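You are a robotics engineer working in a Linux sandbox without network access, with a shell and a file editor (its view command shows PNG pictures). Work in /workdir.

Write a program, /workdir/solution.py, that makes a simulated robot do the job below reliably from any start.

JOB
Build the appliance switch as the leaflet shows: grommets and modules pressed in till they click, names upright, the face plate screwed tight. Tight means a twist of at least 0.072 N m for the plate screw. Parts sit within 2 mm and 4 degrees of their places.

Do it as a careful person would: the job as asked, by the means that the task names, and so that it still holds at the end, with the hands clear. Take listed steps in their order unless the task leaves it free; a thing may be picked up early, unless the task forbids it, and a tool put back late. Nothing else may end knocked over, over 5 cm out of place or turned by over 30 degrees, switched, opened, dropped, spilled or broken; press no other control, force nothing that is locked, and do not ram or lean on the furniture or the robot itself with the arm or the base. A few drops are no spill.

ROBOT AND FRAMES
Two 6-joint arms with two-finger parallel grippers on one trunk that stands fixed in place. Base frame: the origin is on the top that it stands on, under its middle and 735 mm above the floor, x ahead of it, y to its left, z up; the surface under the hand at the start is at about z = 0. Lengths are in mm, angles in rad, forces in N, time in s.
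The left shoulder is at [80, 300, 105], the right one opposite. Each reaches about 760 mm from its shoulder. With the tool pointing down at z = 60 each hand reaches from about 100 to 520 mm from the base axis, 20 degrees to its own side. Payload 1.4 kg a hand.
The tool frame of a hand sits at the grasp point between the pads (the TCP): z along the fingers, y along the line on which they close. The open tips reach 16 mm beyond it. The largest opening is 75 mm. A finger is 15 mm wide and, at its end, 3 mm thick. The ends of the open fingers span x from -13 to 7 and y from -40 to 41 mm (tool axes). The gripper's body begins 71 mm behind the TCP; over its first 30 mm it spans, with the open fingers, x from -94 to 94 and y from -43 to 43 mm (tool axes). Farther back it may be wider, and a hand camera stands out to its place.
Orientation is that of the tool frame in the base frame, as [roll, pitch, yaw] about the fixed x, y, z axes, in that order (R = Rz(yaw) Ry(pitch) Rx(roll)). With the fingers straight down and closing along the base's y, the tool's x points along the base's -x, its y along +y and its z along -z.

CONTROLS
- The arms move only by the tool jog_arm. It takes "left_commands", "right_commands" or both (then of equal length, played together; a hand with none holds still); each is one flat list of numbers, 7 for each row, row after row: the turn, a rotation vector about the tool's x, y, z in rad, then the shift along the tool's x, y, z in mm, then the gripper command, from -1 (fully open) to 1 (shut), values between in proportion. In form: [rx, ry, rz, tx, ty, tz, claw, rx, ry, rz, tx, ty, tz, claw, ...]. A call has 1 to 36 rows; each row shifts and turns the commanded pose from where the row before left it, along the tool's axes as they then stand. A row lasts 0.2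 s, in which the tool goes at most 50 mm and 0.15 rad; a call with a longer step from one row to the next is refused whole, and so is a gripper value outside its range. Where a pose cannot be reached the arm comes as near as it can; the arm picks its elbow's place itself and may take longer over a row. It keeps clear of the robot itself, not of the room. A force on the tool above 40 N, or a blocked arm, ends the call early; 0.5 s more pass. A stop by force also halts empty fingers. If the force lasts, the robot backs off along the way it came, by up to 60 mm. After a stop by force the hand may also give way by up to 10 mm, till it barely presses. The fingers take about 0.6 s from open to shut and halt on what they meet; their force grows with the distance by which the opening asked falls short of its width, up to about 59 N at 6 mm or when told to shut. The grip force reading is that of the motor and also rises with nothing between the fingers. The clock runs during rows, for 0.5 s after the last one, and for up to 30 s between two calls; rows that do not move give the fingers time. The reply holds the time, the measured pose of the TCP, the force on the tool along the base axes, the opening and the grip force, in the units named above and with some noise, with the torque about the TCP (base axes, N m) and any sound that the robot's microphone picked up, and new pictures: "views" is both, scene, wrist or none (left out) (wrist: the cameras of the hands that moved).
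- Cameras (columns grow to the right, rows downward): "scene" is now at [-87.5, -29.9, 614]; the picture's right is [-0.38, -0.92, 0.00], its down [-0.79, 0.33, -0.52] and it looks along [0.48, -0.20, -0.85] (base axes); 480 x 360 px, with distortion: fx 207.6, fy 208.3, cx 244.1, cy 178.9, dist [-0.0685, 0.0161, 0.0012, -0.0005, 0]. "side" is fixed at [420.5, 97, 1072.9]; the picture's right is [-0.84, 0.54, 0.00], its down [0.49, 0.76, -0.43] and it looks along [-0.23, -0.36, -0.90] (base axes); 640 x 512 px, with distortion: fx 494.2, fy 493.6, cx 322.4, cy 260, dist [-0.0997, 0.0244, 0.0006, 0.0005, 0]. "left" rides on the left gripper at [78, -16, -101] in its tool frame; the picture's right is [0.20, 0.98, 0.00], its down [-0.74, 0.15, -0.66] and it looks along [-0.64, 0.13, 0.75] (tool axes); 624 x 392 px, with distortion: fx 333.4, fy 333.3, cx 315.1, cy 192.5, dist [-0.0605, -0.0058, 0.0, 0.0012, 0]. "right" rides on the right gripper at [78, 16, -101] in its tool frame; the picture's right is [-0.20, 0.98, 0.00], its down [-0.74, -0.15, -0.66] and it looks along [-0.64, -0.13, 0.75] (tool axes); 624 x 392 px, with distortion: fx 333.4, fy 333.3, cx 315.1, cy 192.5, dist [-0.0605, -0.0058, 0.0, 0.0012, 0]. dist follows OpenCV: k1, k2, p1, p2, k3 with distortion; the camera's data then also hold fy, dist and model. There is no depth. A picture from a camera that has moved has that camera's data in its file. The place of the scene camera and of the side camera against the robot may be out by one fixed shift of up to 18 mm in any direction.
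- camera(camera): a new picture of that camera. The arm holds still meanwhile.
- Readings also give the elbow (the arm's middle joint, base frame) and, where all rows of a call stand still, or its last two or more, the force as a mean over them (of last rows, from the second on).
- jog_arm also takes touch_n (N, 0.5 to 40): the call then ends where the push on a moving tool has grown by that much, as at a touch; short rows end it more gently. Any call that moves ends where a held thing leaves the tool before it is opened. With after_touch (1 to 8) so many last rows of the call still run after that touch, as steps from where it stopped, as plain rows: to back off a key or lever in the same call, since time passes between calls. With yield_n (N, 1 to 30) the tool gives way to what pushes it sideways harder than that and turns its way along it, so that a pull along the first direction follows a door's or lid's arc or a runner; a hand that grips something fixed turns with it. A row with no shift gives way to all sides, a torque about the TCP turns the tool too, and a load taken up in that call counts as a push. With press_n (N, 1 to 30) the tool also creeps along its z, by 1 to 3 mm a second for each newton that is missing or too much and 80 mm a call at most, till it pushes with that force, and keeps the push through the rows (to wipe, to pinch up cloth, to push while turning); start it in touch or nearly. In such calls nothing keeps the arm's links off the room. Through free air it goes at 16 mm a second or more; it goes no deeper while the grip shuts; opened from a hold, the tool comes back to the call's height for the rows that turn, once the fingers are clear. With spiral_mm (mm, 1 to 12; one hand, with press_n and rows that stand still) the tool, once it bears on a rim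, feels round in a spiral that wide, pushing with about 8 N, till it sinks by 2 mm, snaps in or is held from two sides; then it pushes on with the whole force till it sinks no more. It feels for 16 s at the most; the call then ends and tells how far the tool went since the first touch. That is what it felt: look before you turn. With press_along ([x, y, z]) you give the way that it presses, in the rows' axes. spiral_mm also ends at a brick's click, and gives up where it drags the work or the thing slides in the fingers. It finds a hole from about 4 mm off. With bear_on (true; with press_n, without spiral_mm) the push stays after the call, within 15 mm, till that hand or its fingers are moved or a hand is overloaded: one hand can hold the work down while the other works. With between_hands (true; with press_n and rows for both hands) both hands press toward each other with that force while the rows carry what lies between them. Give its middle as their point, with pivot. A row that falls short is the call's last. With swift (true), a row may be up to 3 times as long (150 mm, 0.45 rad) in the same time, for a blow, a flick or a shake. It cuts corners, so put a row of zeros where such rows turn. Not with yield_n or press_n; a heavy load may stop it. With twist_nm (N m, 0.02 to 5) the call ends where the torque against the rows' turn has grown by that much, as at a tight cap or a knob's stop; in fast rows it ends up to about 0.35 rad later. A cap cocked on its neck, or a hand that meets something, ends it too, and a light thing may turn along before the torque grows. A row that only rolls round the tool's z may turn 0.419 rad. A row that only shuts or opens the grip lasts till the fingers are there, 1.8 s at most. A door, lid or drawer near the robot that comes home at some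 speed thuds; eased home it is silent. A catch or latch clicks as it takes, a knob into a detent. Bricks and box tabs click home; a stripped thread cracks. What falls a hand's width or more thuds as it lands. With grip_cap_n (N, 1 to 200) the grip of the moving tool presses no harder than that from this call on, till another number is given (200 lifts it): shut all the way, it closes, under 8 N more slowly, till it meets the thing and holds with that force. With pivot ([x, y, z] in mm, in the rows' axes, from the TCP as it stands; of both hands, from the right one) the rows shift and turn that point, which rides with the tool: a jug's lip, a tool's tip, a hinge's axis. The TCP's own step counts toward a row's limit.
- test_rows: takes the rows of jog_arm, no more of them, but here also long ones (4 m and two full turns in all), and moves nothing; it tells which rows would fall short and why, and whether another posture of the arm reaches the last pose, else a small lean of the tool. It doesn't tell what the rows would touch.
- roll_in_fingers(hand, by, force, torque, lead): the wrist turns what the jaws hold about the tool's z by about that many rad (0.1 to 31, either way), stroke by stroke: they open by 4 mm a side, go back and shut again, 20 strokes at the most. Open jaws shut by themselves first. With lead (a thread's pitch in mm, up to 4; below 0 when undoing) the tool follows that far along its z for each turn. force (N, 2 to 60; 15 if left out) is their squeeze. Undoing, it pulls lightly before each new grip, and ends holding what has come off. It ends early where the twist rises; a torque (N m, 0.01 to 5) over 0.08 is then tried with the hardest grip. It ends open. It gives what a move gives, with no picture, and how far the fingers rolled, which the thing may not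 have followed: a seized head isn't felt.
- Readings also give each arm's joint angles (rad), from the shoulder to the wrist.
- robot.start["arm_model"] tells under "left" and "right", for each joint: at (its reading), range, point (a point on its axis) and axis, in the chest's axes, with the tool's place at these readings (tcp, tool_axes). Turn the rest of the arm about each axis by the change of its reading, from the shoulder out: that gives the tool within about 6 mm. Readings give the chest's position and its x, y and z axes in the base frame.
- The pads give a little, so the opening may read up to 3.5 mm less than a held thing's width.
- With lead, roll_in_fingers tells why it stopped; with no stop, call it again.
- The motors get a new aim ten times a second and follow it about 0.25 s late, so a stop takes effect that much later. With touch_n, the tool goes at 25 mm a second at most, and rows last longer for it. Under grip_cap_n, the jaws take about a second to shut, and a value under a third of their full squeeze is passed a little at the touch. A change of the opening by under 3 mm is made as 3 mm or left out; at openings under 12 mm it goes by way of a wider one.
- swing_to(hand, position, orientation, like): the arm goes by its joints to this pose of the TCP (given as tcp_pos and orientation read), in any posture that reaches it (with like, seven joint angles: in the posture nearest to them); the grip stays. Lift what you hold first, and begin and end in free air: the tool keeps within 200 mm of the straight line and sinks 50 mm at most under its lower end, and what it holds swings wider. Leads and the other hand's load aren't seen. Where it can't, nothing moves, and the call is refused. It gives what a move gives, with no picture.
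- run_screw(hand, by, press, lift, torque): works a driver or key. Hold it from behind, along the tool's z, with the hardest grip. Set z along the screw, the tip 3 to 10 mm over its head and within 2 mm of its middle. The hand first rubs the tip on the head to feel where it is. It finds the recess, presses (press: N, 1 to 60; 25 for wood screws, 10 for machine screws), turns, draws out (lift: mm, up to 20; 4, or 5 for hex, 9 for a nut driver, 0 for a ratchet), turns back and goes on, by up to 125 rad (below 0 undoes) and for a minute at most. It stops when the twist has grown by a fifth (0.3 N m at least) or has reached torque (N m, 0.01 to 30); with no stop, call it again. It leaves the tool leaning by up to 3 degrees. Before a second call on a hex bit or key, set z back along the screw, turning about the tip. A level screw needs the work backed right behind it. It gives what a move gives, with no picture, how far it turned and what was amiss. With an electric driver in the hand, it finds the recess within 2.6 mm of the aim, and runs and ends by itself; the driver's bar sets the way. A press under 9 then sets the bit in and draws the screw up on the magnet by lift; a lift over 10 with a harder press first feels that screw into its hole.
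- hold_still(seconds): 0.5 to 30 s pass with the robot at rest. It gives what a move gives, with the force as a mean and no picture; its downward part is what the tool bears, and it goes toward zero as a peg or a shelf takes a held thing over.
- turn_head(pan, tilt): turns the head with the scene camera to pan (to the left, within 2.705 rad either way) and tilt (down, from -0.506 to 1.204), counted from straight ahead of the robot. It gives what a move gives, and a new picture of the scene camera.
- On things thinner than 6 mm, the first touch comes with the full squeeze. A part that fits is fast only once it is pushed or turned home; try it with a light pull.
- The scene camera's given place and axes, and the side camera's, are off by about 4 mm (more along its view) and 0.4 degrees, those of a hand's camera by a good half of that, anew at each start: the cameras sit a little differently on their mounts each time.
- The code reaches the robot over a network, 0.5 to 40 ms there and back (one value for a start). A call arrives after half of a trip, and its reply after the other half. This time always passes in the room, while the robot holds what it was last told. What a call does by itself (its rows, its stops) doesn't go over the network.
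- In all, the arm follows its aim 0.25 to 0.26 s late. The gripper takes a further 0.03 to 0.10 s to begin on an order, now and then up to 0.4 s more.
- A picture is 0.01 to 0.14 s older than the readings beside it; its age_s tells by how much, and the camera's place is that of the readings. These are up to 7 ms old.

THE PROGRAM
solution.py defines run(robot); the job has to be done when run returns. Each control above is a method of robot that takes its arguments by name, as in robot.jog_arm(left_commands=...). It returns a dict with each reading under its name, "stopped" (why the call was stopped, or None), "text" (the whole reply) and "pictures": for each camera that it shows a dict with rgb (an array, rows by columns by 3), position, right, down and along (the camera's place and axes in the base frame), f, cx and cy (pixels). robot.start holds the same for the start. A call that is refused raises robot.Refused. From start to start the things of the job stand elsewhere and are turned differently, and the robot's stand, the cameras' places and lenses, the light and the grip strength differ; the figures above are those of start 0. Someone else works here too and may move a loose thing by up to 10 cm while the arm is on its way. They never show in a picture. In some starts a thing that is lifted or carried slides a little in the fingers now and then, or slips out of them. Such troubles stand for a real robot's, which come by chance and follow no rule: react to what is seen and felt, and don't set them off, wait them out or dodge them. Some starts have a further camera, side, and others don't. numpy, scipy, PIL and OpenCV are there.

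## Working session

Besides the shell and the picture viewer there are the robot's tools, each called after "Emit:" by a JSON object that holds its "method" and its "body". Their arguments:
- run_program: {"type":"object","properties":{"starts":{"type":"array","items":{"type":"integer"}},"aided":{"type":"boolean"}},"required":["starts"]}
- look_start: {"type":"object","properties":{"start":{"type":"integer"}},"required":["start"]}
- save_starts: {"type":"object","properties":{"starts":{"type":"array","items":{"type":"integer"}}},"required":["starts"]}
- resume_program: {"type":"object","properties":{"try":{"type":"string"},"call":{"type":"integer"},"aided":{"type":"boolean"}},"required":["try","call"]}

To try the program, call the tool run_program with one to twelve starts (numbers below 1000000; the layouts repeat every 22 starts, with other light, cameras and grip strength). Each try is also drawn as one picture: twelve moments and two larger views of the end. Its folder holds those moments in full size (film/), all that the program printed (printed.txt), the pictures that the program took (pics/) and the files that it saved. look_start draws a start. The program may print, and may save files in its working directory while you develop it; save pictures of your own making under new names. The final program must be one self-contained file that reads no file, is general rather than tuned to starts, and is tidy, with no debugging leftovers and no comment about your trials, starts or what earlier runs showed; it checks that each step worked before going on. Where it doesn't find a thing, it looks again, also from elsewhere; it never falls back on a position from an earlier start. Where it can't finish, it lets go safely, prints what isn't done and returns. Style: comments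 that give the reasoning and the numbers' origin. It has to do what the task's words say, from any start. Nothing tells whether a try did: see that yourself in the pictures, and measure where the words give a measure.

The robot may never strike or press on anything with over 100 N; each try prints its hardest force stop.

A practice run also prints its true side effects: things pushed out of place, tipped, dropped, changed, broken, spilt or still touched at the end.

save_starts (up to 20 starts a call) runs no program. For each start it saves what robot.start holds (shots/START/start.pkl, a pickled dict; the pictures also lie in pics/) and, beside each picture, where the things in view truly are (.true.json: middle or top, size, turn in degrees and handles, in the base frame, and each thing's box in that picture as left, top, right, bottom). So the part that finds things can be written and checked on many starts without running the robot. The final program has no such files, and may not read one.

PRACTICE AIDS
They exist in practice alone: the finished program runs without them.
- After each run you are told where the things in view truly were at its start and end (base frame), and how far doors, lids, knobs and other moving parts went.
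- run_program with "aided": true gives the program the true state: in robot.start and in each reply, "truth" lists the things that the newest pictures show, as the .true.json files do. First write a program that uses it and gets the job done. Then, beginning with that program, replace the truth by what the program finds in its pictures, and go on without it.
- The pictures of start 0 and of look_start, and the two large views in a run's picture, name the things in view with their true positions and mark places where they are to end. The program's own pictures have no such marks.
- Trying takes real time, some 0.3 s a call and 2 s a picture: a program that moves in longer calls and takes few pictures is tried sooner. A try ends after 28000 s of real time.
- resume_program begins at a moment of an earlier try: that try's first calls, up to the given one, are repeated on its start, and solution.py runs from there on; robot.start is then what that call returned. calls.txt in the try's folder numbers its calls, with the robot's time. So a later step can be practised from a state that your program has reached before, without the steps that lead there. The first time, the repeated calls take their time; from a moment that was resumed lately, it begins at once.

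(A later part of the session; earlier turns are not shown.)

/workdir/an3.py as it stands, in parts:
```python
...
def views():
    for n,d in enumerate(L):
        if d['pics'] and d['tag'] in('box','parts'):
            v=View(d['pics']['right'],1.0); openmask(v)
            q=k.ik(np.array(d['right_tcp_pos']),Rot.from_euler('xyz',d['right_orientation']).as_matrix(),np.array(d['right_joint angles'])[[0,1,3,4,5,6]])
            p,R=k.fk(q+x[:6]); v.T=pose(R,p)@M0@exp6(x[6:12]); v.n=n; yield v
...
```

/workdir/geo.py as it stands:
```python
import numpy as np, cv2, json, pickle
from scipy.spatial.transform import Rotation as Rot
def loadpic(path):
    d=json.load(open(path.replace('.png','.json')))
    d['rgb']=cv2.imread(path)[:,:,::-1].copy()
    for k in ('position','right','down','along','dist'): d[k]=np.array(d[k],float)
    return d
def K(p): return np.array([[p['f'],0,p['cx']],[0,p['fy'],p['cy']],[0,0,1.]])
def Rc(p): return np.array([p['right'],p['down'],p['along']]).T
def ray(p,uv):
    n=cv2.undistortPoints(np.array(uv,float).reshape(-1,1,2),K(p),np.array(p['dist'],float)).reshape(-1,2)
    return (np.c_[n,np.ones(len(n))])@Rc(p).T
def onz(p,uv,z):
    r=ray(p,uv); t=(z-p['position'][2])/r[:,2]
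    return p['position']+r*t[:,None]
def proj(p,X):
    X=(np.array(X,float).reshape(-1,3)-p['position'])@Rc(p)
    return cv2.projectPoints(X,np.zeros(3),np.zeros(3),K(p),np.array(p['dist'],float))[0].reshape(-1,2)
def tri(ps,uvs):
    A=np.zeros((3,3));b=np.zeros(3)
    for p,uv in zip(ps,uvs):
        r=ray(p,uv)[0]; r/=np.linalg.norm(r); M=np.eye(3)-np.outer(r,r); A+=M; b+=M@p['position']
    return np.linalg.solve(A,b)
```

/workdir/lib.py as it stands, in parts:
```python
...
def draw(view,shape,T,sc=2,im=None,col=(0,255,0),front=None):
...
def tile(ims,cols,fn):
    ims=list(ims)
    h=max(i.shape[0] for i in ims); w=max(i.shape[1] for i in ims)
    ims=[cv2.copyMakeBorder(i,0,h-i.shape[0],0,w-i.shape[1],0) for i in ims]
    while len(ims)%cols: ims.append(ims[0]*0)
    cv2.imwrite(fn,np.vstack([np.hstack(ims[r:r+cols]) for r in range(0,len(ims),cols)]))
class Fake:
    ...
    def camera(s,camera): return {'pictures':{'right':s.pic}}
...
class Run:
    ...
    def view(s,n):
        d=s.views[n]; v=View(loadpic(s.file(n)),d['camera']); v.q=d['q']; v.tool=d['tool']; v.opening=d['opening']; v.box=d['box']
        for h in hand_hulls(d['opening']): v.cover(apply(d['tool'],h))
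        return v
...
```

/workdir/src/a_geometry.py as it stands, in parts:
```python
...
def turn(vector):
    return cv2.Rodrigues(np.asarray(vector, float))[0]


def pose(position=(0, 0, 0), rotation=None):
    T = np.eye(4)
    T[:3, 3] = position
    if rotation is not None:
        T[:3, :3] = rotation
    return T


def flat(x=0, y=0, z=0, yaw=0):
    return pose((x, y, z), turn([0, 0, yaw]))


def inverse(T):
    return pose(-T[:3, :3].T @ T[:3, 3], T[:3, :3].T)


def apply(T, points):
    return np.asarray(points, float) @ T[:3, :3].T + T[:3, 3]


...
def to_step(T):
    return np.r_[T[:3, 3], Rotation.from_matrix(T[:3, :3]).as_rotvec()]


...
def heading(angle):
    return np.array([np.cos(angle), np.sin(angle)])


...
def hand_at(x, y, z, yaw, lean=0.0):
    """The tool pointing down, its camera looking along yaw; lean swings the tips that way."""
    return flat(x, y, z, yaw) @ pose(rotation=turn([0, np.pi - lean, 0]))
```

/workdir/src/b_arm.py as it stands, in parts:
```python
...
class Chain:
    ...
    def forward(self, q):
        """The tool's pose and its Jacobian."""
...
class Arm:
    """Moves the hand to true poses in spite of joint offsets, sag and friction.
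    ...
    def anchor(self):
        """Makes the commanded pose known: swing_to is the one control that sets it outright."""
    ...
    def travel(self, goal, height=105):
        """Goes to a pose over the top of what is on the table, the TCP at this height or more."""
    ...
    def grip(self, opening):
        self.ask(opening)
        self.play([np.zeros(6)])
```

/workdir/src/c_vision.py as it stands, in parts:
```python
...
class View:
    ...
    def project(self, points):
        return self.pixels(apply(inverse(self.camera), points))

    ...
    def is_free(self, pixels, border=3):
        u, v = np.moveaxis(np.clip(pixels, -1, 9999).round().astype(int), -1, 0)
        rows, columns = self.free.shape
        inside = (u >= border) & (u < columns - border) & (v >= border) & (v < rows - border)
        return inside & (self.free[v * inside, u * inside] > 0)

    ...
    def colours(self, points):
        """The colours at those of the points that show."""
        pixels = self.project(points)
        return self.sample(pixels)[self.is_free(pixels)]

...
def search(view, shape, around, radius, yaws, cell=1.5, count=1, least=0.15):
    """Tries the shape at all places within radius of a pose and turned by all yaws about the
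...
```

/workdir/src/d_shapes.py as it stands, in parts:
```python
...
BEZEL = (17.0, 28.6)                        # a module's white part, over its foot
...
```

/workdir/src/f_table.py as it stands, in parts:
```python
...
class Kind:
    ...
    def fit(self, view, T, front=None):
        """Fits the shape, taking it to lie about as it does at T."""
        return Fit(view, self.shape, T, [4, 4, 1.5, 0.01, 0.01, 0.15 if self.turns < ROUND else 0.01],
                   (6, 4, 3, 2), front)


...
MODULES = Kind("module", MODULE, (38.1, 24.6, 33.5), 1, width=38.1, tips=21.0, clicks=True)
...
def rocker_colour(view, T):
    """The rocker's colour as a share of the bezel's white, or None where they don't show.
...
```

```bash
cd /workdir; cut -c1-170 runs/024_start13/notes.txt | sed -n 275,403p
```

```text
[463 v117 756s]   see_box 0.74/0.6 [ 0.2  0.9  0.6  6.4  1.3 -4.4]
[469 v118 770s]   see_held 0.84 0.82 0.51 [0.1 0.2 0.1 3.  2.1 5.6] 37.20
[469 v118 770s]   see_box 0.76/0.6 [ 0.2  0.5  0.7  3.9  1.8 -4.1]
[475 v119 784s]   see_held 0.79 0.80 0.45 [0.1 0.1 0.  4.2 1.4 5.8] 37.20
[475 v119 784s]   see_box 0.75/0.6 [ 0.1 -0.1  0.7  4.2  1.5 -6.8]
[477 v120 786s]   see_held 0.81 0.84 0.49 [-0.1  0.  -0.   2.1  4.3  3.4] 37.20
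[477 v120 786s]   see_box 0.75/0.6 [-0.   0.4  0.8  4.7  2.3 -5.8]
[477 v120 786s]   line_up [  1.6  -0.2   8.4  -3.4 -33.3   1.6]
[478 v120 788s]   enter [-0.7 -0.4 -4.7 -0.5 19.1  3.7]
[483 v120 794s]   press [-0.6 -0.3 -0.2 -3.8  7.5  2.1] snap F 13.70
[486 v120 797s]   insert done
[487 v121 797s]   see_box 0.81/0.7 [-0.9  0.9  1.3  7.5  5.3 -3.5]
[487 v121 797s]   inspect 0.95/0.8 [ 0.1 -0.4 -0.2  5.5  4.5 -4. ]
[487 v121 797s] == fridge module call 487
[488 v121 798s]   plan_grasp [ 189. -595.    4.] yaw -99 z [ 0. -0. -1.] open 52.10 room 25.0
[490 v122 803s]   confirm module 1.00/1.0 [ -0.9  -0.1   0.  -14.7   8.2   3.3] [0.19 0.32 0.59]
[490 v122 803s]   plan_grasp [ 188. -595.    3.] yaw -98 z [ 0. -0. -1.] open 52.10 room 24.5
[492 v123 804s]   confirm module 0.89/1.0 [ -0.1   0.1   1.4 -18.    9.4  -3.4] [0.15 0.28 0.53]
[498 v124 810s]   confirm module 0.81/1.0 [  0.4  -0.   -0.4 -12.4   1.    1.3] [0.17 0.3  0.58]
[499 v124 811s]   shut_on 37.20 52.00 held [ 0.7 -0.  37.7]
[501 v125 813s]   see_held 0.98 0.78 0.37 [-0.3  0.1 -0.2 -2.3 -3.7  7.3] 37.20
[501 v125 813s]   pick done
[503 v126 819s]   see_held 0.87 0.85 0.41 [ -0.    0.3   0.9 -25.2   3.6   1.2] 37.20
[503 v126 819s]   see_box 0.71/0.7 [-0.2  0.9  1.   1.5  6.9 -4.3]
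[507 v127 827s]   see_held 0.80 0.74 0.40 [  0.    0.4   1.1 -25.5   9.7  -2.8] 37.20
[507 v127 827s]   see_box 0.74/0.7 [ 0.2  0.8  1.   2.8  5.3 -4.9]
[510 v128 833s]   see_held 0.84 0.87 0.47 [-0.   0.1  0.3 -1.3  2.3 -2. ] 37.20
[510 v128 833s]   see_box 0.72/0.7 [ 0.1  0.6  1.1  0.8  4.7 -4.7]
[515 v129 844s]   see_held 0.84 0.72 0.39 [-0.   0.1  0.3 -1.9  3.7 -2.3] 37.20
[515 v129 844s]   see_box 0.73/0.7 [-0.1  0.8  1.   0.9  5.7 -3.9]
[515 v129 844s]   line_up [  0.7  -0.1   5.1  -6.4 -19.    1.4]
[516 v129 846s]   enter [-0.5 -0.6 -5.  -6.8 19.2 -0.1]
[521 v129 851s]   press [-0.2 -1.4 -0.8 -7.1 12.2 -1.9] snap F 16.90
[524 v129 855s]   insert done
[525 v130 855s]   see_box 0.76/0.7 [-0.6  0.6  1.3  4.9  7.2 -5.6]
[525 v130 855s]   inspect 0.95/0.7 [ 0.2 -0.3 -0.3  3.5 -7.6  2.7]
[525 v130 855s] == face plate call 525
[526 v130 856s]   plan_grasp [365. -76.  20.] yaw 93 z [ 0. -0. -1.] open 38.40 room 18.6
[529 v131 866s]   confirm face plate 0.97/0.7 [ 0.9  0.9  0.7 15.9 -0.2  1.1] 
[529 v131 866s]   plan_grasp [366. -75.  21.] yaw 93 z [ 0. -0. -1.] open 38.40 room 19.2
[531 v132 868s]   confirm face plate 0.91/0.6 [-0.  -0.6 -0.5 15.1  1.3 -0.1] 
[535 v133 871s]   confirm face plate 0.90/0.7 [-0.1 -0.   0.1 15.3  0.7  0.4] 
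[536 v133 872s]   shut_on 23.60 52.40 held [-0.2 -0.  13.5]
[538 v134 874s]   see_held 0.93 0.93 0.37 [-0.2  0.1  0.2 16.1  0.5 -1.4] 23.60
[538 v134 874s]   pick done
[540 v135 878s]   see_held 0.90 0.90 0.41 [-0.   0.  -0.  -0.3 -0.2 -0.1] 23.60
[540 v135 878s]   see_box 0.72/0.2 [ 0.3 -1.8  1.5 -5.2  3.5 -6.2]
[543 v136 884s]   see_held 0.95 0.95 0.41 [-0.   0.  -0.   0.8 -1.2 -0.2] 23.60
[543 v136 884s]   see_box 0.70/0.3 [ 0.1 -0.9  1.2  4.   1.2 -7.3]
[543 v136 884s]   line_up [  1.2  -0.3   6.1  -0.5 -18.8  -4.2]
[547 v136 889s]   insert done
[548 v137 889s]   see_box 0.78/0.3 [-0.2 -0.6  1.1  5.4  4.9 -3.9]
[548 v137 889s]   inspect 0.93/0.5 [  0.    0.5  -0.1 -17.4  -6.4  -7.8]
[548 v137 889s] == setting the left screw call 548
[549 v137 890s]   plan_grasp [ 490. -465.   10.] yaw -15 z [ 0.   -0.3  -0.96] open 23 room 2.6
[552 v138 899s]   confirm screw block 0.96/1.0 [  1.5   1.1   0.7 -10.4  -1.9   2.2] 
[554 v139 900s]   confirm screw block 0.98/0.9 [ -0.    0.8   0.1 -14.5  -6.5   0.7] 
[567 v140 926s]   confirm screw block 0.98/0.8 [  0.9  -1.6   0.1 -11.4  -8.9  -2.2] 
[568 v140 927s]   shut_on 8.00 52.30 held [ 3.9 -0.  30.2]
[570 v140 930s]   pick_screw done
[572 v141 936s]   see_hole 0.76/0.8 [ 0.8 -0.3 -0.2 10.4 -4.3 -6.8]
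[574 v142 938s]   see_hole 0.83/0.8 [  0.6   0.    0.3   4.8  -0.6 -15.5]
[580 v143 952s]   see_hole 0.78/0.8 [  0.6  -0.1   0.4   4.2  -0.3 -15.7]
[580 v143 952s]   line_up [  0.4  -0.    5.3   9.7 -16.9   0.3]
[583 v143 959s]   enter [-1.7 -0.1 -3.6  8.3  9.9 -2.9]
[586 v143 962s]   press [-1.6  0.5 -0.8  4.1  8.9  0.8]  F 3.00
[589 v143 966s] == setting the right screw call 589
[590 v143 966s]   plan_grasp [ 500. -504.   11.] yaw -15 z [ 0.   -0.3  -0.96] open 23 room 2.6
[592 v144 972s]   !! confirm the screw block is not where it was seen
[595 v144 975s]   plan_grasp [ 508. -501.   12.] yaw -7 z [ 0.   -0.3  -0.96] open 23 room 2.6
[597 v145 980s]   confirm screw block 0.98/0.9 [-0.2 -0.1  0.1 -7.8 -2.2  2. ] 
[599 v146 982s]   confirm screw block 0.98/1.0 [-1.1 -2.1  0.4 -9.4 -6.  -7.8] 
[609 v147 1001s]   confirm screw block 0.96/0.9 [-0.   1.  -1.1 -9.6 -2.3  3.4] 
[610 v147 1002s]   shut_on 7.60 52.50 held [ 6.3  0.  31.7]
[612 v147 1005s]   pick_screw done
[614 v148 1009s]   see_hole 0.74/0.7 [ 0.1 -1.2  0.3 -5.4  2.2 -3.7]
[623 v149 1031s]   see_hole 0.67/0.7 [ 1.3 -0.5 -0.9 -3.2 -5.4 -1.1]
[629 v150 1045s]   see_hole 0.68/0.7 [ 1.3 -0.3 -0.9 -4.9 -4.5 -1.8]
[632 v151 1051s]   see_hole 0.70/0.7 [ -0.6  -0.7   1.  -10.6   2.1 -12.3]
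[639 v151 1070s]   line_up [  0.4  -1.1   3.2 -11.2  -9.5  -1.6]
[642 v151 1077s]   !! enter it stands on the rim
[646 v152 1081s]   see_hole 0.81/0.6 [ 0.3 -0.3  0.4 -1.2 -0.1 -0.5]
[655 v153 1103s]   see_hole 0.71/0.7 [ -0.6  -0.9   1.  -13.2   2.4 -17.5]
[660 v154 1114s]   see_hole 0.67/0.7 [ -0.3  -0.7   0.7 -10.    3.  -10. ]
[668 v155 1133s]   see_hole 0.69/0.7 [ -0.4  -0.8   0.6 -12.7  -3.  -18. ]
[674 v155 1150s]   line_up [ 0.5  0.2  3.5 -7.9 -8.4  1.3]
[675 v155 1151s]   enter [-0.3  0.7 -3.1 -4.4 14.3  2.5]
[678 v155 1154s]   press [-0.3  1.1 -0.6 -3.1  2.6  2.4]  F 2.40
[681 v155 1157s] == tightening the left screw call 681
[684 v156 1161s]   see_hole 0.64/0.7 [ 0.4 -0.3 -1.6 -4.3  4.8 -7.7]
[700 v156 1194s]   play stroke 7.60 51.60 lag 18 [ 354.4 -229.6   84.6]
[706 v156 1214s]   play stroke 8.00 52.30 lag 18 [ 355.1 -230.6   85.7]
[715 v156 1243s]   play stroke 7.60 51.70 lag 11 [ 355.1 -231.    85.8]
[724 v156 1266s]   play stroke 7.60 52.30 lag 18 [ 355.4 -231.4   85.9]
[733 v156 1290s]   play stroke 7.60 51.60 lag 17 [ 355.4 -231.4   85.2]
[738 v156 1313s]   play stroke 7.60 51.60 lag 13 [ 355.3 -231.6   84.6]
[740 v156 1319s]   !! play stopped in row 24 (right hand): the force on the tool passed its limit at 40 N (the readings are from after the stop); the commanded pose is no
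[745 v157 1324s]   see_hole 0.74/0.7 [-1.3  0.1  0.3  7.3  5.5 -4.2]
[756 v157 1354s]   play stroke 7.60 52.10 lag 4 [ 354.8 -230.9   85.9]
[765 v157 1383s]   play stroke 7.60 51.90 lag 4 [ 355.1 -231.9   86.5]
[774 v157 1412s]   play stroke 7.20 51.60 lag 9 [ 355.4 -231.6   86. ]
[780 v157 1438s]   play stroke 8.00 52.30 lag 9 [ 355.1 -231.4   84.9]
[789 v157 1465s]   play stroke 7.20 51.80 lag 12 [ 355.1 -231.4   85.1]
[795 v157 1490s]   play stroke 7.60 51.60 lag 14 [ 355.2 -231.8   83.4]
[804 v157 1517s]   play stroke 7.20 52.30 lag 16 [ 355.  -231.1   84.6]
[813 v157 1546s]   play stroke 7.60 52.40 lag 12 [ 354.7 -231.4   84.2]
[822 v157 1575s]   play stroke 7.60 52.00 lag 11 [ 354.4 -230.3   84.2]
[829 v157 1595s]   !! play stopped in row 16 (right hand): the torque grew by the amount asked; the commanded pose is now the measured one
[837 v157 1608s]   !! play stopped in row 6 (right hand): the torque grew by the amount asked; the commanded pose is now the measured one
[842 v157 1617s]   tighten done
[842 v157 1617s] == tightening the right screw call 842
[845 v158 1621s]   see_hole 0.73/0.6 [-1.  -0.1  0.6 -4.2  2.8 -2.6]
[859 v158 1654s]   play stroke 7.60 52.30 lag 9 [ 354.2 -351.6   87.5]
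[864 v158 1678s]   play stroke 7.60 52.00 lag 13 [ 354.3 -353.6   85.9]
[870 v158 1702s]   play stroke 7.60 51.60 lag 8 [ 354.1 -353.4   84.8]
[875 v158 1722s]   play stroke 8.00 51.90 lag 13 [ 354.2 -353.6   85. ]
[884 v158 1751s]   play stroke 7.60 52.50 lag 16 [ 354.2 -353.    84.8]
[893 v158 1778s]   play stroke 8.00 51.70 lag 9 [ 354.1 -352.3   84.4]
[898 v158 1801s]   play stroke 7.60 52.30 lag 9 [ 354.3 -352.8   83.7]
[904 v158 1828s]   play stroke 7.60 51.30 lag 6 [ 353.9 -353.6   83.7]
[911 v158 1854s]   play stroke 7.60 52.40 lag 11 [ 353.9 -353.    83.8]
[919 v158 1883s]   play stroke 8.00 51.90 lag 18 [ 354.4 -353.1   82.9]
[928 v158 1911s]   play stroke 7.20 51.80 lag 6 [ 354.1 -352.3   84.4]
[937 v158 1940s]   play stroke 7.20 52.10 lag 9 [ 354.1 -352.5   84.3]
[943 v158 1966s]   play stroke 7.60 51.60 lag 8 [ 354.3 -352.6   82.9]
[952 v158 1993s]   !! play stopped in row 32 (right hand): the torque grew by the amount asked; the commanded pose is now the measured one
[961 v158 2011s]   !! play stopped in row 8 (right hand): the held thing left the tool; the commanded pose is now the measured one
[969 v158 2028s]   !! play stopped in row 22 (right hand): the torque grew by the amount asked; the commanded pose is now the measured one
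[974 v158 2042s]   tighten done
```

```bash
cd /workdir; for s in 11 14; do echo "--- $s"; grep -n "tap module" runs/024_start$s/notes.txt; cut -c1-190 runs/024_start$s/notes.txt | sed -n 1,17p;  cut -c1-190 runs/024_start$s/notes.txt | awk '/== tap module/{f=1} f' | head -12; done
```

```text
--- 11
101:[155 v49 241s] == tap module call 155
[19 v7 36s]   calibrate off [  0.    -6.28   9.3  -20.81  22.9   45.91] box [ 358.  -295.9    0.     0.     0.    -5.2] mount [ 0.3  0.4  3.1  0.6 -0.4  3.7] 9
[40 v17 79s]   survey 
      grommet [ 355. -449.   -0.] 0 m0.98  
      grommet [ 396. -532.   -1.] 0 m0.96  
      module [ 185. -468.    1.] 12 m0.98 [0.89 0.73 0.14] 
      module [ 218. -519.   -0.] 9 m1.00 [0.34 0.53 0.35] 
      module [ 275. -447.    0.] 8 m1.00 [0.43 0.32 0.56] 
      module [ 394. -596.    0.] -13 m1.00 [0.58 0.57 0.57] 
      screw block [ 453. -506.    0.] 155 m1.00  
      module [ 335. -574.    1.] -11 m0.98 [0.2  0.19 0.2 ] 
      module [ 308. -514.    1.] 13 m1.00 [0.69 0.18 0.14] 
      module [ 254. -578.    1.] 4 m1.00 [0.94 0.49 0.22] 
      module [ 211. -651.    2.] -4 m1.00 [0.27 0.39 0.66] 
      yoke [ 269. -100.   19.] -1 m0.99  
      yoke [191. -98.  19.] -1 m1.00  
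      face plate [ 399. -101.   14.] 179 m0.98 
[40 v17 79s] == left grommet call 40
[155 v49 241s] == tap module call 155
[156 v49 242s]   plan_grasp [ 185. -468.    1.] yaw -78 z [ 0. -0. -1.] open 52.10 room 21.7
[159 v50 251s]   confirm module 0.96/1.0 [ 0.1 -0.9  0.5 -5.6  2.7 -6.6] [0.68 0.53 0.04]
[159 v50 251s]   plan_grasp [ 183. -469.    1.] yaw -79 z [ 0. -0. -1.] open 52.10 room 21.4
[161 v51 252s]   confirm module 0.92/1.0 [ 0.1  0.3  0.7 -8.8 -0.4  1. ] [0.9  0.72 0.04]
[161 v51 252s]   !! pick from close by, the module has another colour
[201 v69 318s]   !! pick no module is to be found
[239 v87 387s]   !! pick no module is to be found
[277 v105 456s]   !! pick no module is to be found
[315 v123 526s]   !! pick no module is to be found
[354 v141 597s]   !! pick no module is to be found
[392 v159 667s]   !! pick no module is to be found
--- 14
102:[160 v49 259s] == tap module call 160
[19 v7 36s]   calibrate off [  0.   -10.83  24.17  31.56  -3.61 -36.92] box [ 342.2 -295.5    0.     0.     0.    -2.8] mount [ 3.   1.2 -1.5  3.9 -1.5  2.2] 9
[40 v17 80s]   survey 
      grommet [ 348. -511.    0.] -0 m0.96  
      grommet [ 378. -457.   -0.] 0 m0.94  
      module [ 233. -470.    1.] -8 m0.95 [0.19 0.19 0.18] 
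      module [ 148. -527.    2.] 23 m0.98 [0.99 0.46 0.17] 
      module [ 172. -401.    0.] -9 m0.97 [0.29 0.44 0.3 ] 
      module [ 315. -448.    1.] 2 m1.00 [0.39 0.28 0.5 ] 
      module [ 133. -624.    5.] 33 m1.00 [0.28 0.38 0.63] 
      screw block [ 430. -502.   -1.] 15 m0.98  
      driver's stand [ 409. -608.    2.] 16 m0.98  
      module [ 297. -508.    1.] -8 m1.00 [0.78 0.23 0.2 ] 
      module [ 308. -635.    3.] 20 m0.97 [0.64 0.62 0.62] 
      module [ 157. -333.   -0.] 6 m1.00 [1.   0.78 0.14] 
      yoke [ 92. -60.  22.] 172 m0.99  
      yoke [169. -73.  21.] 171 m1.00  
      face plate [295. -93.  20.] 171 m0.98 
[160 v49 259s] == tap module call 160
[161 v49 260s]   plan_grasp [ 157. -333.   -0.] yaw -84 z [ 0. -0. -1.] open 52.10 room 20.7
[164 v50 269s]   confirm module 0.95/1.0 [ 0.9 -0.9  0.7 -4.5  1.   1.9] [0.61 0.45 0.03]
[164 v50 269s]   plan_grasp [ 158. -334.    0.] yaw -84 z [ 0. -0. -1.] open 52.10 room 21.4
[166 v51 271s]   confirm module 0.91/1.0 [-0.2  1.   0.5 -9.1  2.4  0.7] [0.88 0.72 0.02]
[166 v51 271s]   !! pick from close by, the module has another colour
[198 v65 332s]   plan_grasp [240. 159.  -0.] yaw -14 z [ 0. -0. -1.] open 52.10 room 20.9
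[200 v66 338s]   !! confirm the module is not where it was seen
[240 v84 412s]   !! pick no module is to be found
[279 v102 484s]   !! pick no module is to be found
[318 v120 557s]   !! pick no module is to be found
[357 v138 629s]   !! pick no module is to be found
```

```bash
cd /workdir; python3 - <<'E'
from lib import *
r=Run('runs/024_start13')
t=next(x['truth'] for n,k,x in r.log[::-1] if x.get('truth'))
print(type(t)); 
t=t['things'] if isinstance(t,dict) else t
for x in t: print(x)
E
grep -h "calibrate" runs/024_start*/notes.txt; grep -h "shut_on" runs/024_start*/notes.txt | awk '{print $6}' | sort -n | uniq -c | awk '{printf "%s:%s ",$2,$1}'
```

```text
<class 'list'>
{'name': 'grid yoke', 'centre': [323.0, -294.0, 52.0], 'size': [131.0, 48.0, 8.0], 'yaw': -90.0, 'tilt': 0, 'foot_top_z': [48.0, 56.0]}
{'name': 'grid yoke', 'centre': [387.0, -294.0, 52.0], 'size': [131.0, 48.0, 8.0], 'yaw': -90.0, 'tilt': 0, 'foot_top_z': [48.0, 56.0]}
{'name': 'face plate', 'centre': [355.0, -294.0, 64.0], 'size': [146.0, 146.0, 8.0], 'yaw': -90.0, 'tilt': 0, 'foot_top_z': [60.0, 68.0]}
{'name': 'cable grommet', 'centre': [366.0, -266.0, 23.0], 'size': [26.0, 26.0, 16.0], 'yaw': 145.0, 'tilt': 0, 'foot_top_z': [15.0, 31.0]}
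{'name': 'cable grommet', 'centre': [366.0, -322.0, 23.0], 'size': [26.0, 26.0, 16.0], 'yaw': -2.0, 'tilt': 0, 'foot_top_z': [15.0, 31.0]}
{'name': 'oven switch module', 'centre': [387.0, -254.0, 57.0], 'size': [24.0, 38.0, 35.0], 'yaw': -90.0, 'tilt': 2, 'foot_top_z': [39.0, 75.0]}
{'name': 'hob switch module', 'centre': [387.0, -281.0, 56.0], 'size': [24.0, 38.0, 35.0], 'yaw': -91.0, 'tilt': 0, 'foot_top_z': [38.0, 73.0]}
{'name': 'hood switch module', 'centre': [387.0, -308.0, 56.0], 'size': [24.0, 38.0, 35.0], 'yaw': -91.0, 'tilt': 1, 'foot_top_z': [38.0, 74.0]}
{'name': 'boiling tap switch module', 'centre': [387.0, -335.0, 56.0], 'size': [24.0, 38.0, 35.0], 'yaw': -90.0, 'tilt': 0, 'foot_top_z': [38.0, 73.0]}
{'name': 'fridge switch module', 'centre': [323.0, -254.0, 56.0], 'size': [24.0, 38.0, 35.0], 'yaw': -91.0, 'tilt': 1, 'foot_top_z': [38.0, 74.0]}
{'name': 'freezer switch module', 'centre': [323.0, -281.0, 56.0], 'size': [24.0, 38.0, 35.0], 'yaw': -91.0, 'tilt': 2, 'foot_top_z': [38.0, 74.0]}
{'name': 'dishwasher switch module', 'centre': [323.0, -308.0, 56.0], 'size': [24.0, 38.0, 35.0], 'yaw': -91.0, 'tilt': 0, 'foot_top_z': [38.0, 73.0]}
{'name': 'wine cooler switch module', 'centre': [323.0, -335.0, 56.0], 'size': [24.0, 38.0, 35.0], 'yaw': -90.0, 'tilt': 0, 'foot_top_z': [38.0, 74.0]}
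{'name': 'plate screw', 'centre': [354.0, -234.0, 62.0], 'size': [9.0, 9.0, 20.0], 'yaw': 116.0, 'tilt': 0, 'foot_top_z': [52.0, 72.0]}
{'name': 'plate screw', 'centre': [354.0, -355.0, 62.0], 'size': [9.0, 9.0, 20.0], 'yaw': -90.0, 'tilt': 0, 'foot_top_z': [52.0, 72.0]}
{'name': 'leg socket', 'centre': [356.0, 243.0, 28.0], 'size': [58.0, 58.0, 44.0], 'yaw': -90.0, 'tilt': 0, 'foot_top_z': [6.0, 50.0]}
[19 v7 36s]   calibrate off [  0.    -6.28   9.3  -20.81  22.9   45.91] box [ 358.  -295.9    0.     0.     0.    -5.2] mount [ 0.3  0.4  3.1  0.6 -0.4  3.7] 9
[19 v7 35s]   calibrate off [-0.   -8.55 20.28 28.67  1.03 78.12] box [ 344.9 -290.3    0.     0.     0.     5.8] mount [ 2.9  1.4 -4.2 -3.8 -4.6  1.4] 8
[19 v7 37s]   calibrate off [ 0.   -1.14  5.66 -3.72 -4.57 80.34] box [ 354.7 -290.5    0.     0.     0.     3.7] mount [-0.6 -1.5 -4.  -1.1 -1.6  4.8] 8
[19 v7 36s]   calibrate off [  0.   -10.83  24.17  31.56  -3.61 -36.92] box [ 342.2 -295.5    0.     0.     0.    -2.8] mount [ 3.   1.2 -1.5  3.9 -1.5  2.2] 9
[19 v7 35s]   calibrate off [  0.    -6.66  16.43  18.31  -5.15 -43.27] box [ 347.2 -295.8    0.     0.     0.     7.9] mount [ 0.8  2.5  3.6  1.  -2.5  7.3] 9
[19 v7 36s]   calibrate off [ -0.    -2.77   5.35   3.42 -14.7    6.38] box [ 353.2 -292.5    0.     0.     0.     7.9] mount [-1.3 -1.8 -3.8 -1.4 -4.   4. ] 9
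[19 v7 35s]   calibrate off [ -0.    -0.63  11.32  29.51  13.32 -83.54] box [ 345.9 -299.7    0.     0.     0.     2.9] mount [-0.8  2.9  0.7 -5.4 -0.7  5.8] 7
[19 v7 36s]   calibrate off [  0.    -2.88  -4.33 -78.99 -14.52  27.67] box [ 375.2 -293.     0.     0.     0.     9.2] mount [ 1.5  2.  -2.   1.7  1.7  4.8] 9
the:1 50.20:2 50.70:1 50.80:1 51.10:2 51.60:1 51.70:2 51.90:1 52.00:2 52.10:4 52.30:2 52.40:2 52.50:1 53.50:2 53.60:1 54.00:1 56.50:1 56.80:1 57.00:1 57.10:1 57.20:1 57.70:2 57.80:1 58.00:3 58.10:3 58.20:2 58.30:1 58.40:3 58.50:2 59.20:1 59.70:1 
```

```bash
cd /workdir; python3 - <<'E'
from lib import *
ims=[]
for s,ns in ((11,(50,51)),(14,(50,51))):
    r=Run(f'runs/024_start{s}')
    for n in ns: ims.append(draw(r.view(n),None,None,1))
tile(ims,2,'v/a.png')
E
grep -h "confirm module" runs/024_start*/notes.txt | sed 's/.*\] \[/[/' | wc -l
```

```text
61
```

View /workdir/v/a.png

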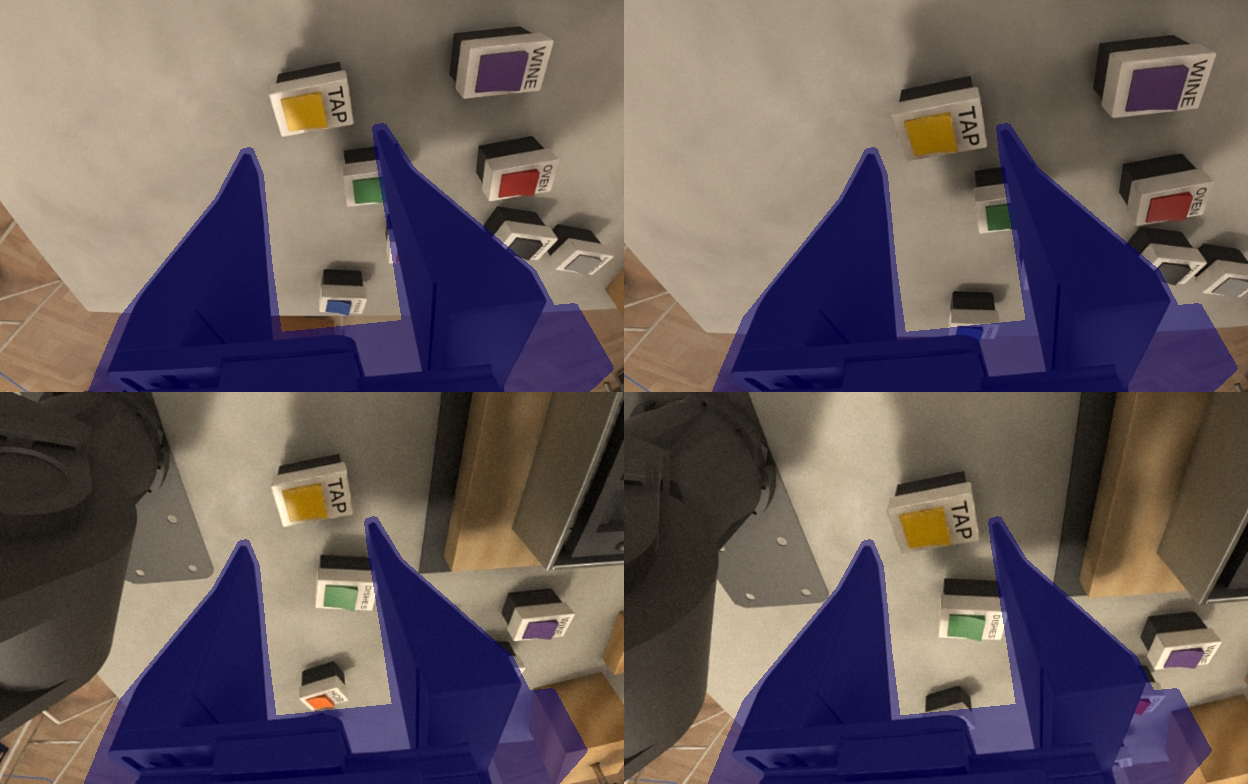

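```bash
cd /workdir; cat > t13.py <<'E'
from lib import *
import sys
def truth_at(r,n):
    c=r.views[n]['call']; t=r.log[c-1][2].get('truth') or []
    return t['things'] if isinstance(t,dict) else t
NM={'oven':'oven','hob':'hob','hood':'hood','boiling':'tap','fridge':'fridge','freezer':'freezer','dishwasher':'dishes','wine':'wine'}
if __name__=='__main__':
  out=[]
  for d in sorted(glob.glob('runs/024_start*'))+sorted(glob.glob('runs/023_start*')):
    r=Run(d)
    for n in range(8,min(len(r.views),125)):
        tt=[x for x in truth_at(r,n) if 'switch module' in x['name'] and x['foot_top_z'][0]<2]
        if not tt or (n>17 and n%2): continue
        v=r.view(n); sh=v.box@inverse(flat(355,-295))
        for x in tt:
            T=sh@flat(*x['centre'][:2],0,np.radians(x['yaw']+90))
            px=v.project(apply(T,(0,0,28)))
            if not v.is_free(px[None])[0]: continue
            if np.linalg.norm(v.camera[:3,3]-T[:3,3])>420: continue
            f=MODULES.fit(v,T)
            if f.match<.8 or f.shown<.6: continue
            c=rocker_colour(v,f.pose)
            if c is None: continue
            high=BEZEL[1]
            faces=[np.median(v.colours(apply(f.pose,[(xx+dx,y,high+z) for dx in(-1.5,1.5) for y in(-5,0,5)])),0) for xx,z in((-9,1.5),(1,3))]
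            ends=[v.colours(apply(f.pose,[(xx,y,high) for y in range(-9,10,3)])) for xx in(-16.5,17)]
            out.append((d,n,NM[x['name'].split()[0]],c,faces,ends,np.linalg.norm(v.camera[:3,3]-T[:3,3])))
    print(d,len(out),flush=True)
  pickle.dump(out,open('col.pkl','wb'))
E
time python3 t13.py | tail -3
```

```text
runs/023_start7 418
runs/023_start8 418
runs/023_start9 418
real	0m16.200s
user	0m15.540s
sys	0m0.338s
```

```bash
cd /workdir; echo 16; cut -c1-190 runs/024_start16/notes.txt | grep -A6 -E "!!|== tap" | head -50; echo 18;  cut -c1-190 runs/024_start18/notes.txt | awk '/== tap module/{f=1} f' | head -14; python3 - <<'E'
from lib import *
r=Run('runs/024_start18')
k=0
for i,(n,kw,x) in enumerate(r.log):
    o=[(a,b) for a,b in x.items() if 'out of reach' in a]
    if o:
        print(i+1,n,o,x['right_tcp_pos'],x['right_joint angles']); k+=1
        if k>2: break
E
```

```text
16
[83 v27 146s]   !! shut_on the fingers shut to 0.0 mm, which is no grommet
[88 v28 155s]   plan_grasp [ 389. -514.   -1.] yaw -0 z [ 0. -0. -1.] open 40 room 7.1
[90 v29 162s]   confirm grommet 0.80/1.0 [ 0.7  0.9  0.6 -1.4 -0.6  0. ] 
[90 v29 162s]   plan_grasp [ 389. -513.   -1.] yaw 0 z [ 0. -0. -1.] open 40 room 7.9
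[92 v30 164s]   confirm grommet 0.87/1.0 [-0.1  0.7  0.2 -6.  -0.4  0. ] 
[98 v31 170s]   confirm grommet 0.90/1.0 [ 1.4 -0.4 -0.5 -6.5 -1.6 -0. ] 
[99 v31 172s]   shut_on 24.30 58.40 held [-1.4 -0.  29.7]
--
[191 v53 317s] == tap module call 191
[192 v53 318s]   plan_grasp [ 183. -402.   -1.] yaw -67 z [ 0. -0. -1.] open 52.10 room 20.4
[195 v54 327s]   !! confirm the module is not where it was seen
[212 v61 354s]   plan_grasp [ 163. -311.   -1.] yaw -70 z [ 0. -0. -1.] open 52.10 room 19.8
[214 v62 357s]   confirm module 0.98/1.0 [ 2.  -0.4  1.6 -4.5  1.3  7.2] [0.67 0.53 0.05]
[214 v62 357s]   plan_grasp [ 165. -312.    0.] yaw -70 z [ 0. -0. -1.] open 52.10 room 21.4
[215 v62 358s]   !! play a pose was out of reach
[255 v80 424s]   !! pick no module is to be found
[294 v98 494s]   !! pick no module is to be found
[332 v116 563s]   !! pick no module is to be found
[370 v134 632s]   !! pick no module is to be found
[408 v152 701s]   !! pick no module is to be found
[446 v170 770s]   !! pick no module is to be found
18
[173 v49 296s] == tap module call 173
[174 v49 296s]   plan_grasp [ 178. -354.   -0.] yaw -102 z [ 0. -0. -1.] open 52.10 room 9.8
[177 v50 306s]   confirm module 0.94/1.0 [ 1.1 -0.2  0.7 -1.7  2.4 -5.2] [0.9  0.72 0.09]
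[177 v50 306s]   plan_grasp [ 179. -355.    0.] yaw -103 z [ 0. -0. -1.] open 52.10 room 10.1
[178 v50 308s]   !! play a pose was out of reach
[181 v50 311s]   plan_grasp [ 179. -355.    0.] yaw -103 z [ 0. -0. -1.] open 52.10 room 10.1
[183 v51 312s]   confirm module 0.91/1.0 [ 0.4  0.1  0.5 -6.3  2.4  3.8] [0.89 0.7  0.07]
[183 v51 312s]   plan_grasp [ 180. -354.    1.] yaw -103 z [ 0. -0. -1.] open 52.10 room 10.6
[184 v51 314s]   !! play a pose was out of reach
[187 v51 316s]   plan_grasp [ 180. -354.    1.] yaw -103 z [ 0. -0. -1.] open 52.10 room 10.6
[189 v52 318s]   confirm module 0.91/1.0 [-0.4 -0.3 -0.3 -4.4  4.7 -8.6] [0.9  0.71 0.1 ]
[189 v52 318s]   plan_grasp [ 179. -355.    0.] yaw -103 z [ 0. -0. -1.] open 52.10 room 9.8
[190 v52 320s]   !! play a pose was out of reach
[193 v52 323s]   plan_grasp [ 179. -355.    0.] yaw -103 z [ 0. -0. -1.] open 52.10 room 9.8
178 jog_arm [('right hand out of reach, approached as far as the arm can', "row 2 (row 2: the arm would meet the robot's body; short by 7.0 mm and 0.0 rad)")] [161.1, -343.3, 64.4] [-0.728, -0.485, 0.0, 2.438, 1.271, 1.588, 1.033]
184 jog_arm [('right hand out of reach, approached as far as the arm can', "row 2 (row 2: the arm would meet the robot's body; short by 6.0 mm and 0.0 rad)")] [161.4, -342.9, 65.1] [-0.723, -0.483, 0.0, 2.436, 1.274, 1.588, 1.038]
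190 jog_arm [('right hand out of reach, approached as far as the arm can', "row 3 (row 3: the arm would meet the robot's body; short by 4.0 mm and 0.0 rad)")] [161.8, -343.2, 62.7] [-0.724, -0.478, 0.0, 2.443, 1.262, 1.587, 1.038]
```

```bash
cd /workdir; grep -l test_rows *.py runs/*/solution.py | head; grep -h -B2 -A6 "test_rows" ex*.py | head -40; python3 - <<'E'
import pickle,numpy as np
np.set_printoptions(suppress=True,precision=2,linewidth=200)
o=pickle.load(open('col.pkl','rb'))
for nm in "oven hob hood tap fridge freezer dishes wine".split():
    c=np.array([x[3] for x in o if x[2]==nm])
    if not len(c): continue
    m=c.mean(1); ch=c-m[:,None]
    sat=np.linalg.norm(ch,axis=1)/m
    hue=np.degrees(np.arctan2((c[:,1]-c[:,2])/2**.5,(2*c[:,0]-c[:,1]-c[:,2])/6**.5))
    print(nm,len(c),'med',np.median(c,0),'mean pct',np.percentile(m,[0,5,50,95,100]),'sat',np.percentile(sat,[0,5,50,95,100]),'hue',np.percentile(hue,[0,5,50,95,100]).round())
E
```

```text
oven 51 med [0.76 0.27 0.25] mean pct [0.28 0.38 0.43 0.51 0.58] sat [0.56 0.64 0.94 1.05 1.21] hue [1. 1. 2. 3. 3.]
hob 25 med [0.92 0.52 0.27] mean pct [0.52 0.52 0.56 0.69 0.76] sat [0.34 0.5  0.69 0.97 0.99] hue [18. 18. 22. 39. 58.]
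hood 35 med [0.6  0.6  0.62] mean pct [0.56 0.57 0.61 0.68 0.72] sat [0.01 0.01 0.02 0.04 0.05] hue [-155. -147. -120.  -10.  155.]
tap 74 med [0.94 0.78 0.21] mean pct [0.36 0.54 0.65 0.72 0.76] sat [0.56 0.61 0.84 1.11 1.16] hue [44. 46. 48. 50. 50.]
fridge 40 med [0.28 0.39 0.66] mean pct [0.4  0.42 0.45 0.48 0.48] sat [0.46 0.51 0.63 0.67 0.71] hue [-138. -138. -137. -136. -136.]
freezer 75 med [0.24 0.23 0.22] mean pct [0.17 0.19 0.23 0.39 0.72] sat [0.   0.01 0.02 0.07 0.17] hue [-173. -121.   -1.   39.   65.]
dishes 54 med [0.36 0.56 0.38] mean pct [0.34 0.35 0.43 0.51 0.73] sat [0.1  0.27 0.36 0.46 0.47] hue [114. 119. 128. 131. 145.]
wine 64 med [0.44 0.33 0.56] mean pct [0.29 0.39 0.44 0.62 0.67] sat [0.15 0.18 0.35 0.42 0.44] hue [-100.  -98.  -93.  -86.  -74.]
```

```bash
cd /workdir; cat > ex11.py <<'E'

def run(robot):
    import pickle
    arm=Arm(robot,'right'); arm.anchor()
    arm.travel(hand_at(260,-340,110,-0.3))
    out=[]; first=True
    for op in (52,):
      arm.grip(op)
      for bearing in (-0.3,-1.1):
        for z in (37,60,110):
            for yaw in np.radians([-110,-90,-70,-45,-20,0,30,60,90]):
                for lean,cant in ((0,0),(0,0.16),(0,-0.16),(-0.2,0),(0.2,0)):
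                    if z!=37 and (lean or cant): continue
                    if bearing<-1 and (cant or lean): continue
                    rs=list(np.arange(200,50,-5))
                    P=[arm.chain.forward(arm.aim)[0]]+[hand_at(*(arm.axis+r*heading(bearing)),z,bearing+yaw,lean)@pose(rotation=turn([cant,0,0])) for r in rs]
                    rows=[to_step(inverse(a)@b) for a,b in zip(P,P[1:])]
                    nums=[float(v) for s in rows for v in (*s[3:],*s[:3],arm.claw)]
                    try: rep=robot.test_rows(right_commands=nums)
                    except robot.Refused as e: rep={'text':'REF '+str(e)}
                    if first: print(rep); first=False
                    out.append((bearing,z,yaw,lean,cant,rs,{k:v for k,v in rep.items() if k!='pictures'}))
    pickle.dump((out,robot.start['arm_model']),open('probe.pkl','wb'))
E
cat src/a_geometry.py src/b_arm.py ex11.py > solution.py
```

```text
(no output)
```

Emit:
{"method": "run_program", "body": {"starts": [0]}}

```text
start 0: the program ran to its end; ended at 6 s after 93 calls; force stops 0; side effects: none; picture: runs/025_start0/film.png
truly, at the start (base frame, mm): grid yoke middle [147.0, -56.0, 22.0], turned -100.0 degrees; grid yoke middle [224.0, -70.0, 22.0], turned -100.0 degrees; face plate middle [349.0, -92.0, 22.0], turned -100.0 degrees; cable grommet middle [335.0, -464.0, 8.0], turned -77.0 degrees; cable grommet middle [274.0, -518.0, 8.0], turned -63.0 degrees; oven switch module middle [326.0, -525.0, 17.0], turned -88.0 degrees; hob switch module middle [182.0, -574.0, 17.0], turned -104.0 degrees; hood switch module middle [322.0, -610.0, 17.0], turned -99.0 degrees; boiling tap switch module middle [181.0, -350.0, 17.0], turned -89.0 degrees; fridge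 switch module middle [234.0, -668.0, 17.0], turned -106.0 degrees; freezer switch module middle [253.0, -584.0, 17.0], turned -104.0 degrees; dishwasher switch module middle [178.0, -419.0, 17.0], turned -100.0 degrees; wine cooler switch module middle [255.0, -462.0, 17.0], turned -103.0 degrees; leg socket middle [356.0, 243.0, 28.0], turned -90.0 degrees; levelling foot middle [465.0, 243.0, 21.0], turned -90.0 degrees; socket block middle [310.0, 243.0, 9.0], turned -90.0 degrees
truly, at the end (base frame, mm): grid yoke middle [147.0, -56.0, 22.0], turned -100.0 degrees; grid yoke middle [224.0, -70.0, 22.0], turned -100.0 degrees; face plate middle [349.0, -92.0, 22.0], turned -100.0 degrees; cable grommet middle [335.0, -464.0, 8.0], turned -77.0 degrees; cable grommet middle [274.0, -518.0, 8.0], turned -63.0 degrees; oven switch module middle [326.0, -525.0, 17.0], turned -88.0 degrees; hob switch module middle [182.0, -574.0, 17.0], turned -104.0 degrees; hood switch module middle [322.0, -610.0, 17.0], turned -99.0 degrees; boiling tap switch module middle [181.0, -350.0, 17.0], turned -89.0 degrees; fridge switch module middle [234.0, -668.0, 17.0], turned -106.0 degrees; freezer switch module middle [253.0, -584.0, 17.0], turned -104.0 degrees; dishwasher switch module middle [178.0, -419.0, 17.0], turned -100.0 degrees; wine cooler switch module middle [255.0, -462.0, 17.0], turned -103.0 degrees; plate screw middle [481.0, -446.0, 21.0], turned -94.0 degrees; plate screw middle [478.0, -485.0, 21.0], turned -94.0 degrees; leg socket middle [356.0, 243.0, 28.0], turned -90.0 degrees
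{'stopped': None, 'text': "right hand would fall short: row 16, 17, 18, 19, 20, 21, 22, 23, 24, 25, 26, 27, 28, 29, 30 (row 16: the arm would meet the robot's body; short by 5.0 mm and 0.0 rad; no clear posture reaches the last pose from here)", 'right hand would fall short': "row 16, 17, 18, 19, 20, 21, 22, 23, 24, 25, 26, 27, 28, 29, 30 (row 16: the arm would meet the robot's body; short by 5.0 mm and 0.0 rad; no clear posture reaches the last pose from here)", 'pictures': {}}
```

```bash
cd /workdir; python3 - <<'E'
import pickle,numpy as np,re
out,model=pickle.load(open('runs/025_start0/probe.pkl','rb'))
print(model['right'])
from collections import defaultdict
D=defaultdict(list)
for b,z,yaw,lean,cant,rs,rep in out:
    t=rep.get('right hand would fall short')
    if t is None: s='ok' if 'REF' not in rep['text'] else 'REF'
    else:
        m=re.search(r'\(row (\d+): ([^;]*); short by ([\d.]+)',t); k=int(m[1]); s=f"{rs[k-1]+float(m[3]):.0f}{'b' if 'body' in m[2] else '?'+m[2][:14]}"
    D[b,z,lean,cant].append(s)
print([-110,-90,-70,-45,-20,0,30,60,90])
for k,v in D.items(): print(k,v)
E
```

```text
{'at': [-1.0835, 0.38188, 0.0, 1.39906, 1.35054, 1.57237, -1.07931], 'range': [[-2.58309, 3.01942], [-1.53589, 2.05949], [0.0, 0.0], [0.03491, 3.05433], [-1.53589, 1.53589], [0.03491, 3.10669], [-2.05949, 2.05949]], 'point': [[60.0, -300.0, -40.9], [69.4, -317.7, 0.0], [69.4, -317.7, 0.0], [115.5, -404.6, 245.0], [233.5, -627.4, 252.6], [252.3, -662.9, 179.0], [234.0, -628.4, 143.3]], 'axis': [[0.0, 0.0, 1.0], [0.8836, 0.4683, 0.0], [0.0, 0.0, 0.0], [0.8836, 0.4683, 0.0], [0.8836, 0.4683, 0.0], [-0.4682, 0.8835, -0.01], [0.0033, -0.0095, -1.0]], 'slides': [False, False, False, False, False, False, False], 'tcp': [190.4, -629.4, 12.1], 'tool_axes': [[-1.0, 0.0041, -0.0033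], [0.0041, 0.9999, -0.0095], [0.0033, -0.0095, -1.0]]}
[-110, -90, -70, -45, -20, 0, 30, 60, 90]
(-0.3, 37, 0, 0) ['130b', '121b', '118b', '99b', '111b', '158b', '150b', '113b', '120b']
(-0.3, 37, 0, 0.16) ['117b', '110b', '109b', '95b', '79b', '150b', '166b', '119b', '128b']
(-0.3, 37, 0, -0.16) ['140b', '131b', '126b', '104b', '131b', '162b', '134b', '108b', '109b']
(-0.3, 37, -0.2, 0) ['129b', '119b', '111b', '88b', '95b', '134b', '136b', '104b', '117b']
(-0.3, 37, 0.2, 0) ['128b', '122b', '124b', '114b', '135b', '184b', '165b', '124b', '122b']
(-0.3, 60, 0, 0) ['127b', '118b', '116b', '99b', '88b', '146b', '138b', '111b', '117b']
(-0.3, 110, 0, 0) ['105b', '100b', '100b', '93b', '81b', '94b', '86b', '98b', '99b']
(-1.1, 37, 0, 0) ['151b', '142b', '136b', '132b', '123b', '158b', '151b', '113b', '132b']
(-1.1, 60, 0, 0) ['130b', '132b', '130b', '128b', '120b', '145b', '139b', '112b', '127b']
(-1.1, 110, 0, 0) ['105b', '101b', '100b', '93b', '80b', '95b', '87b', '97b', '99b']
```

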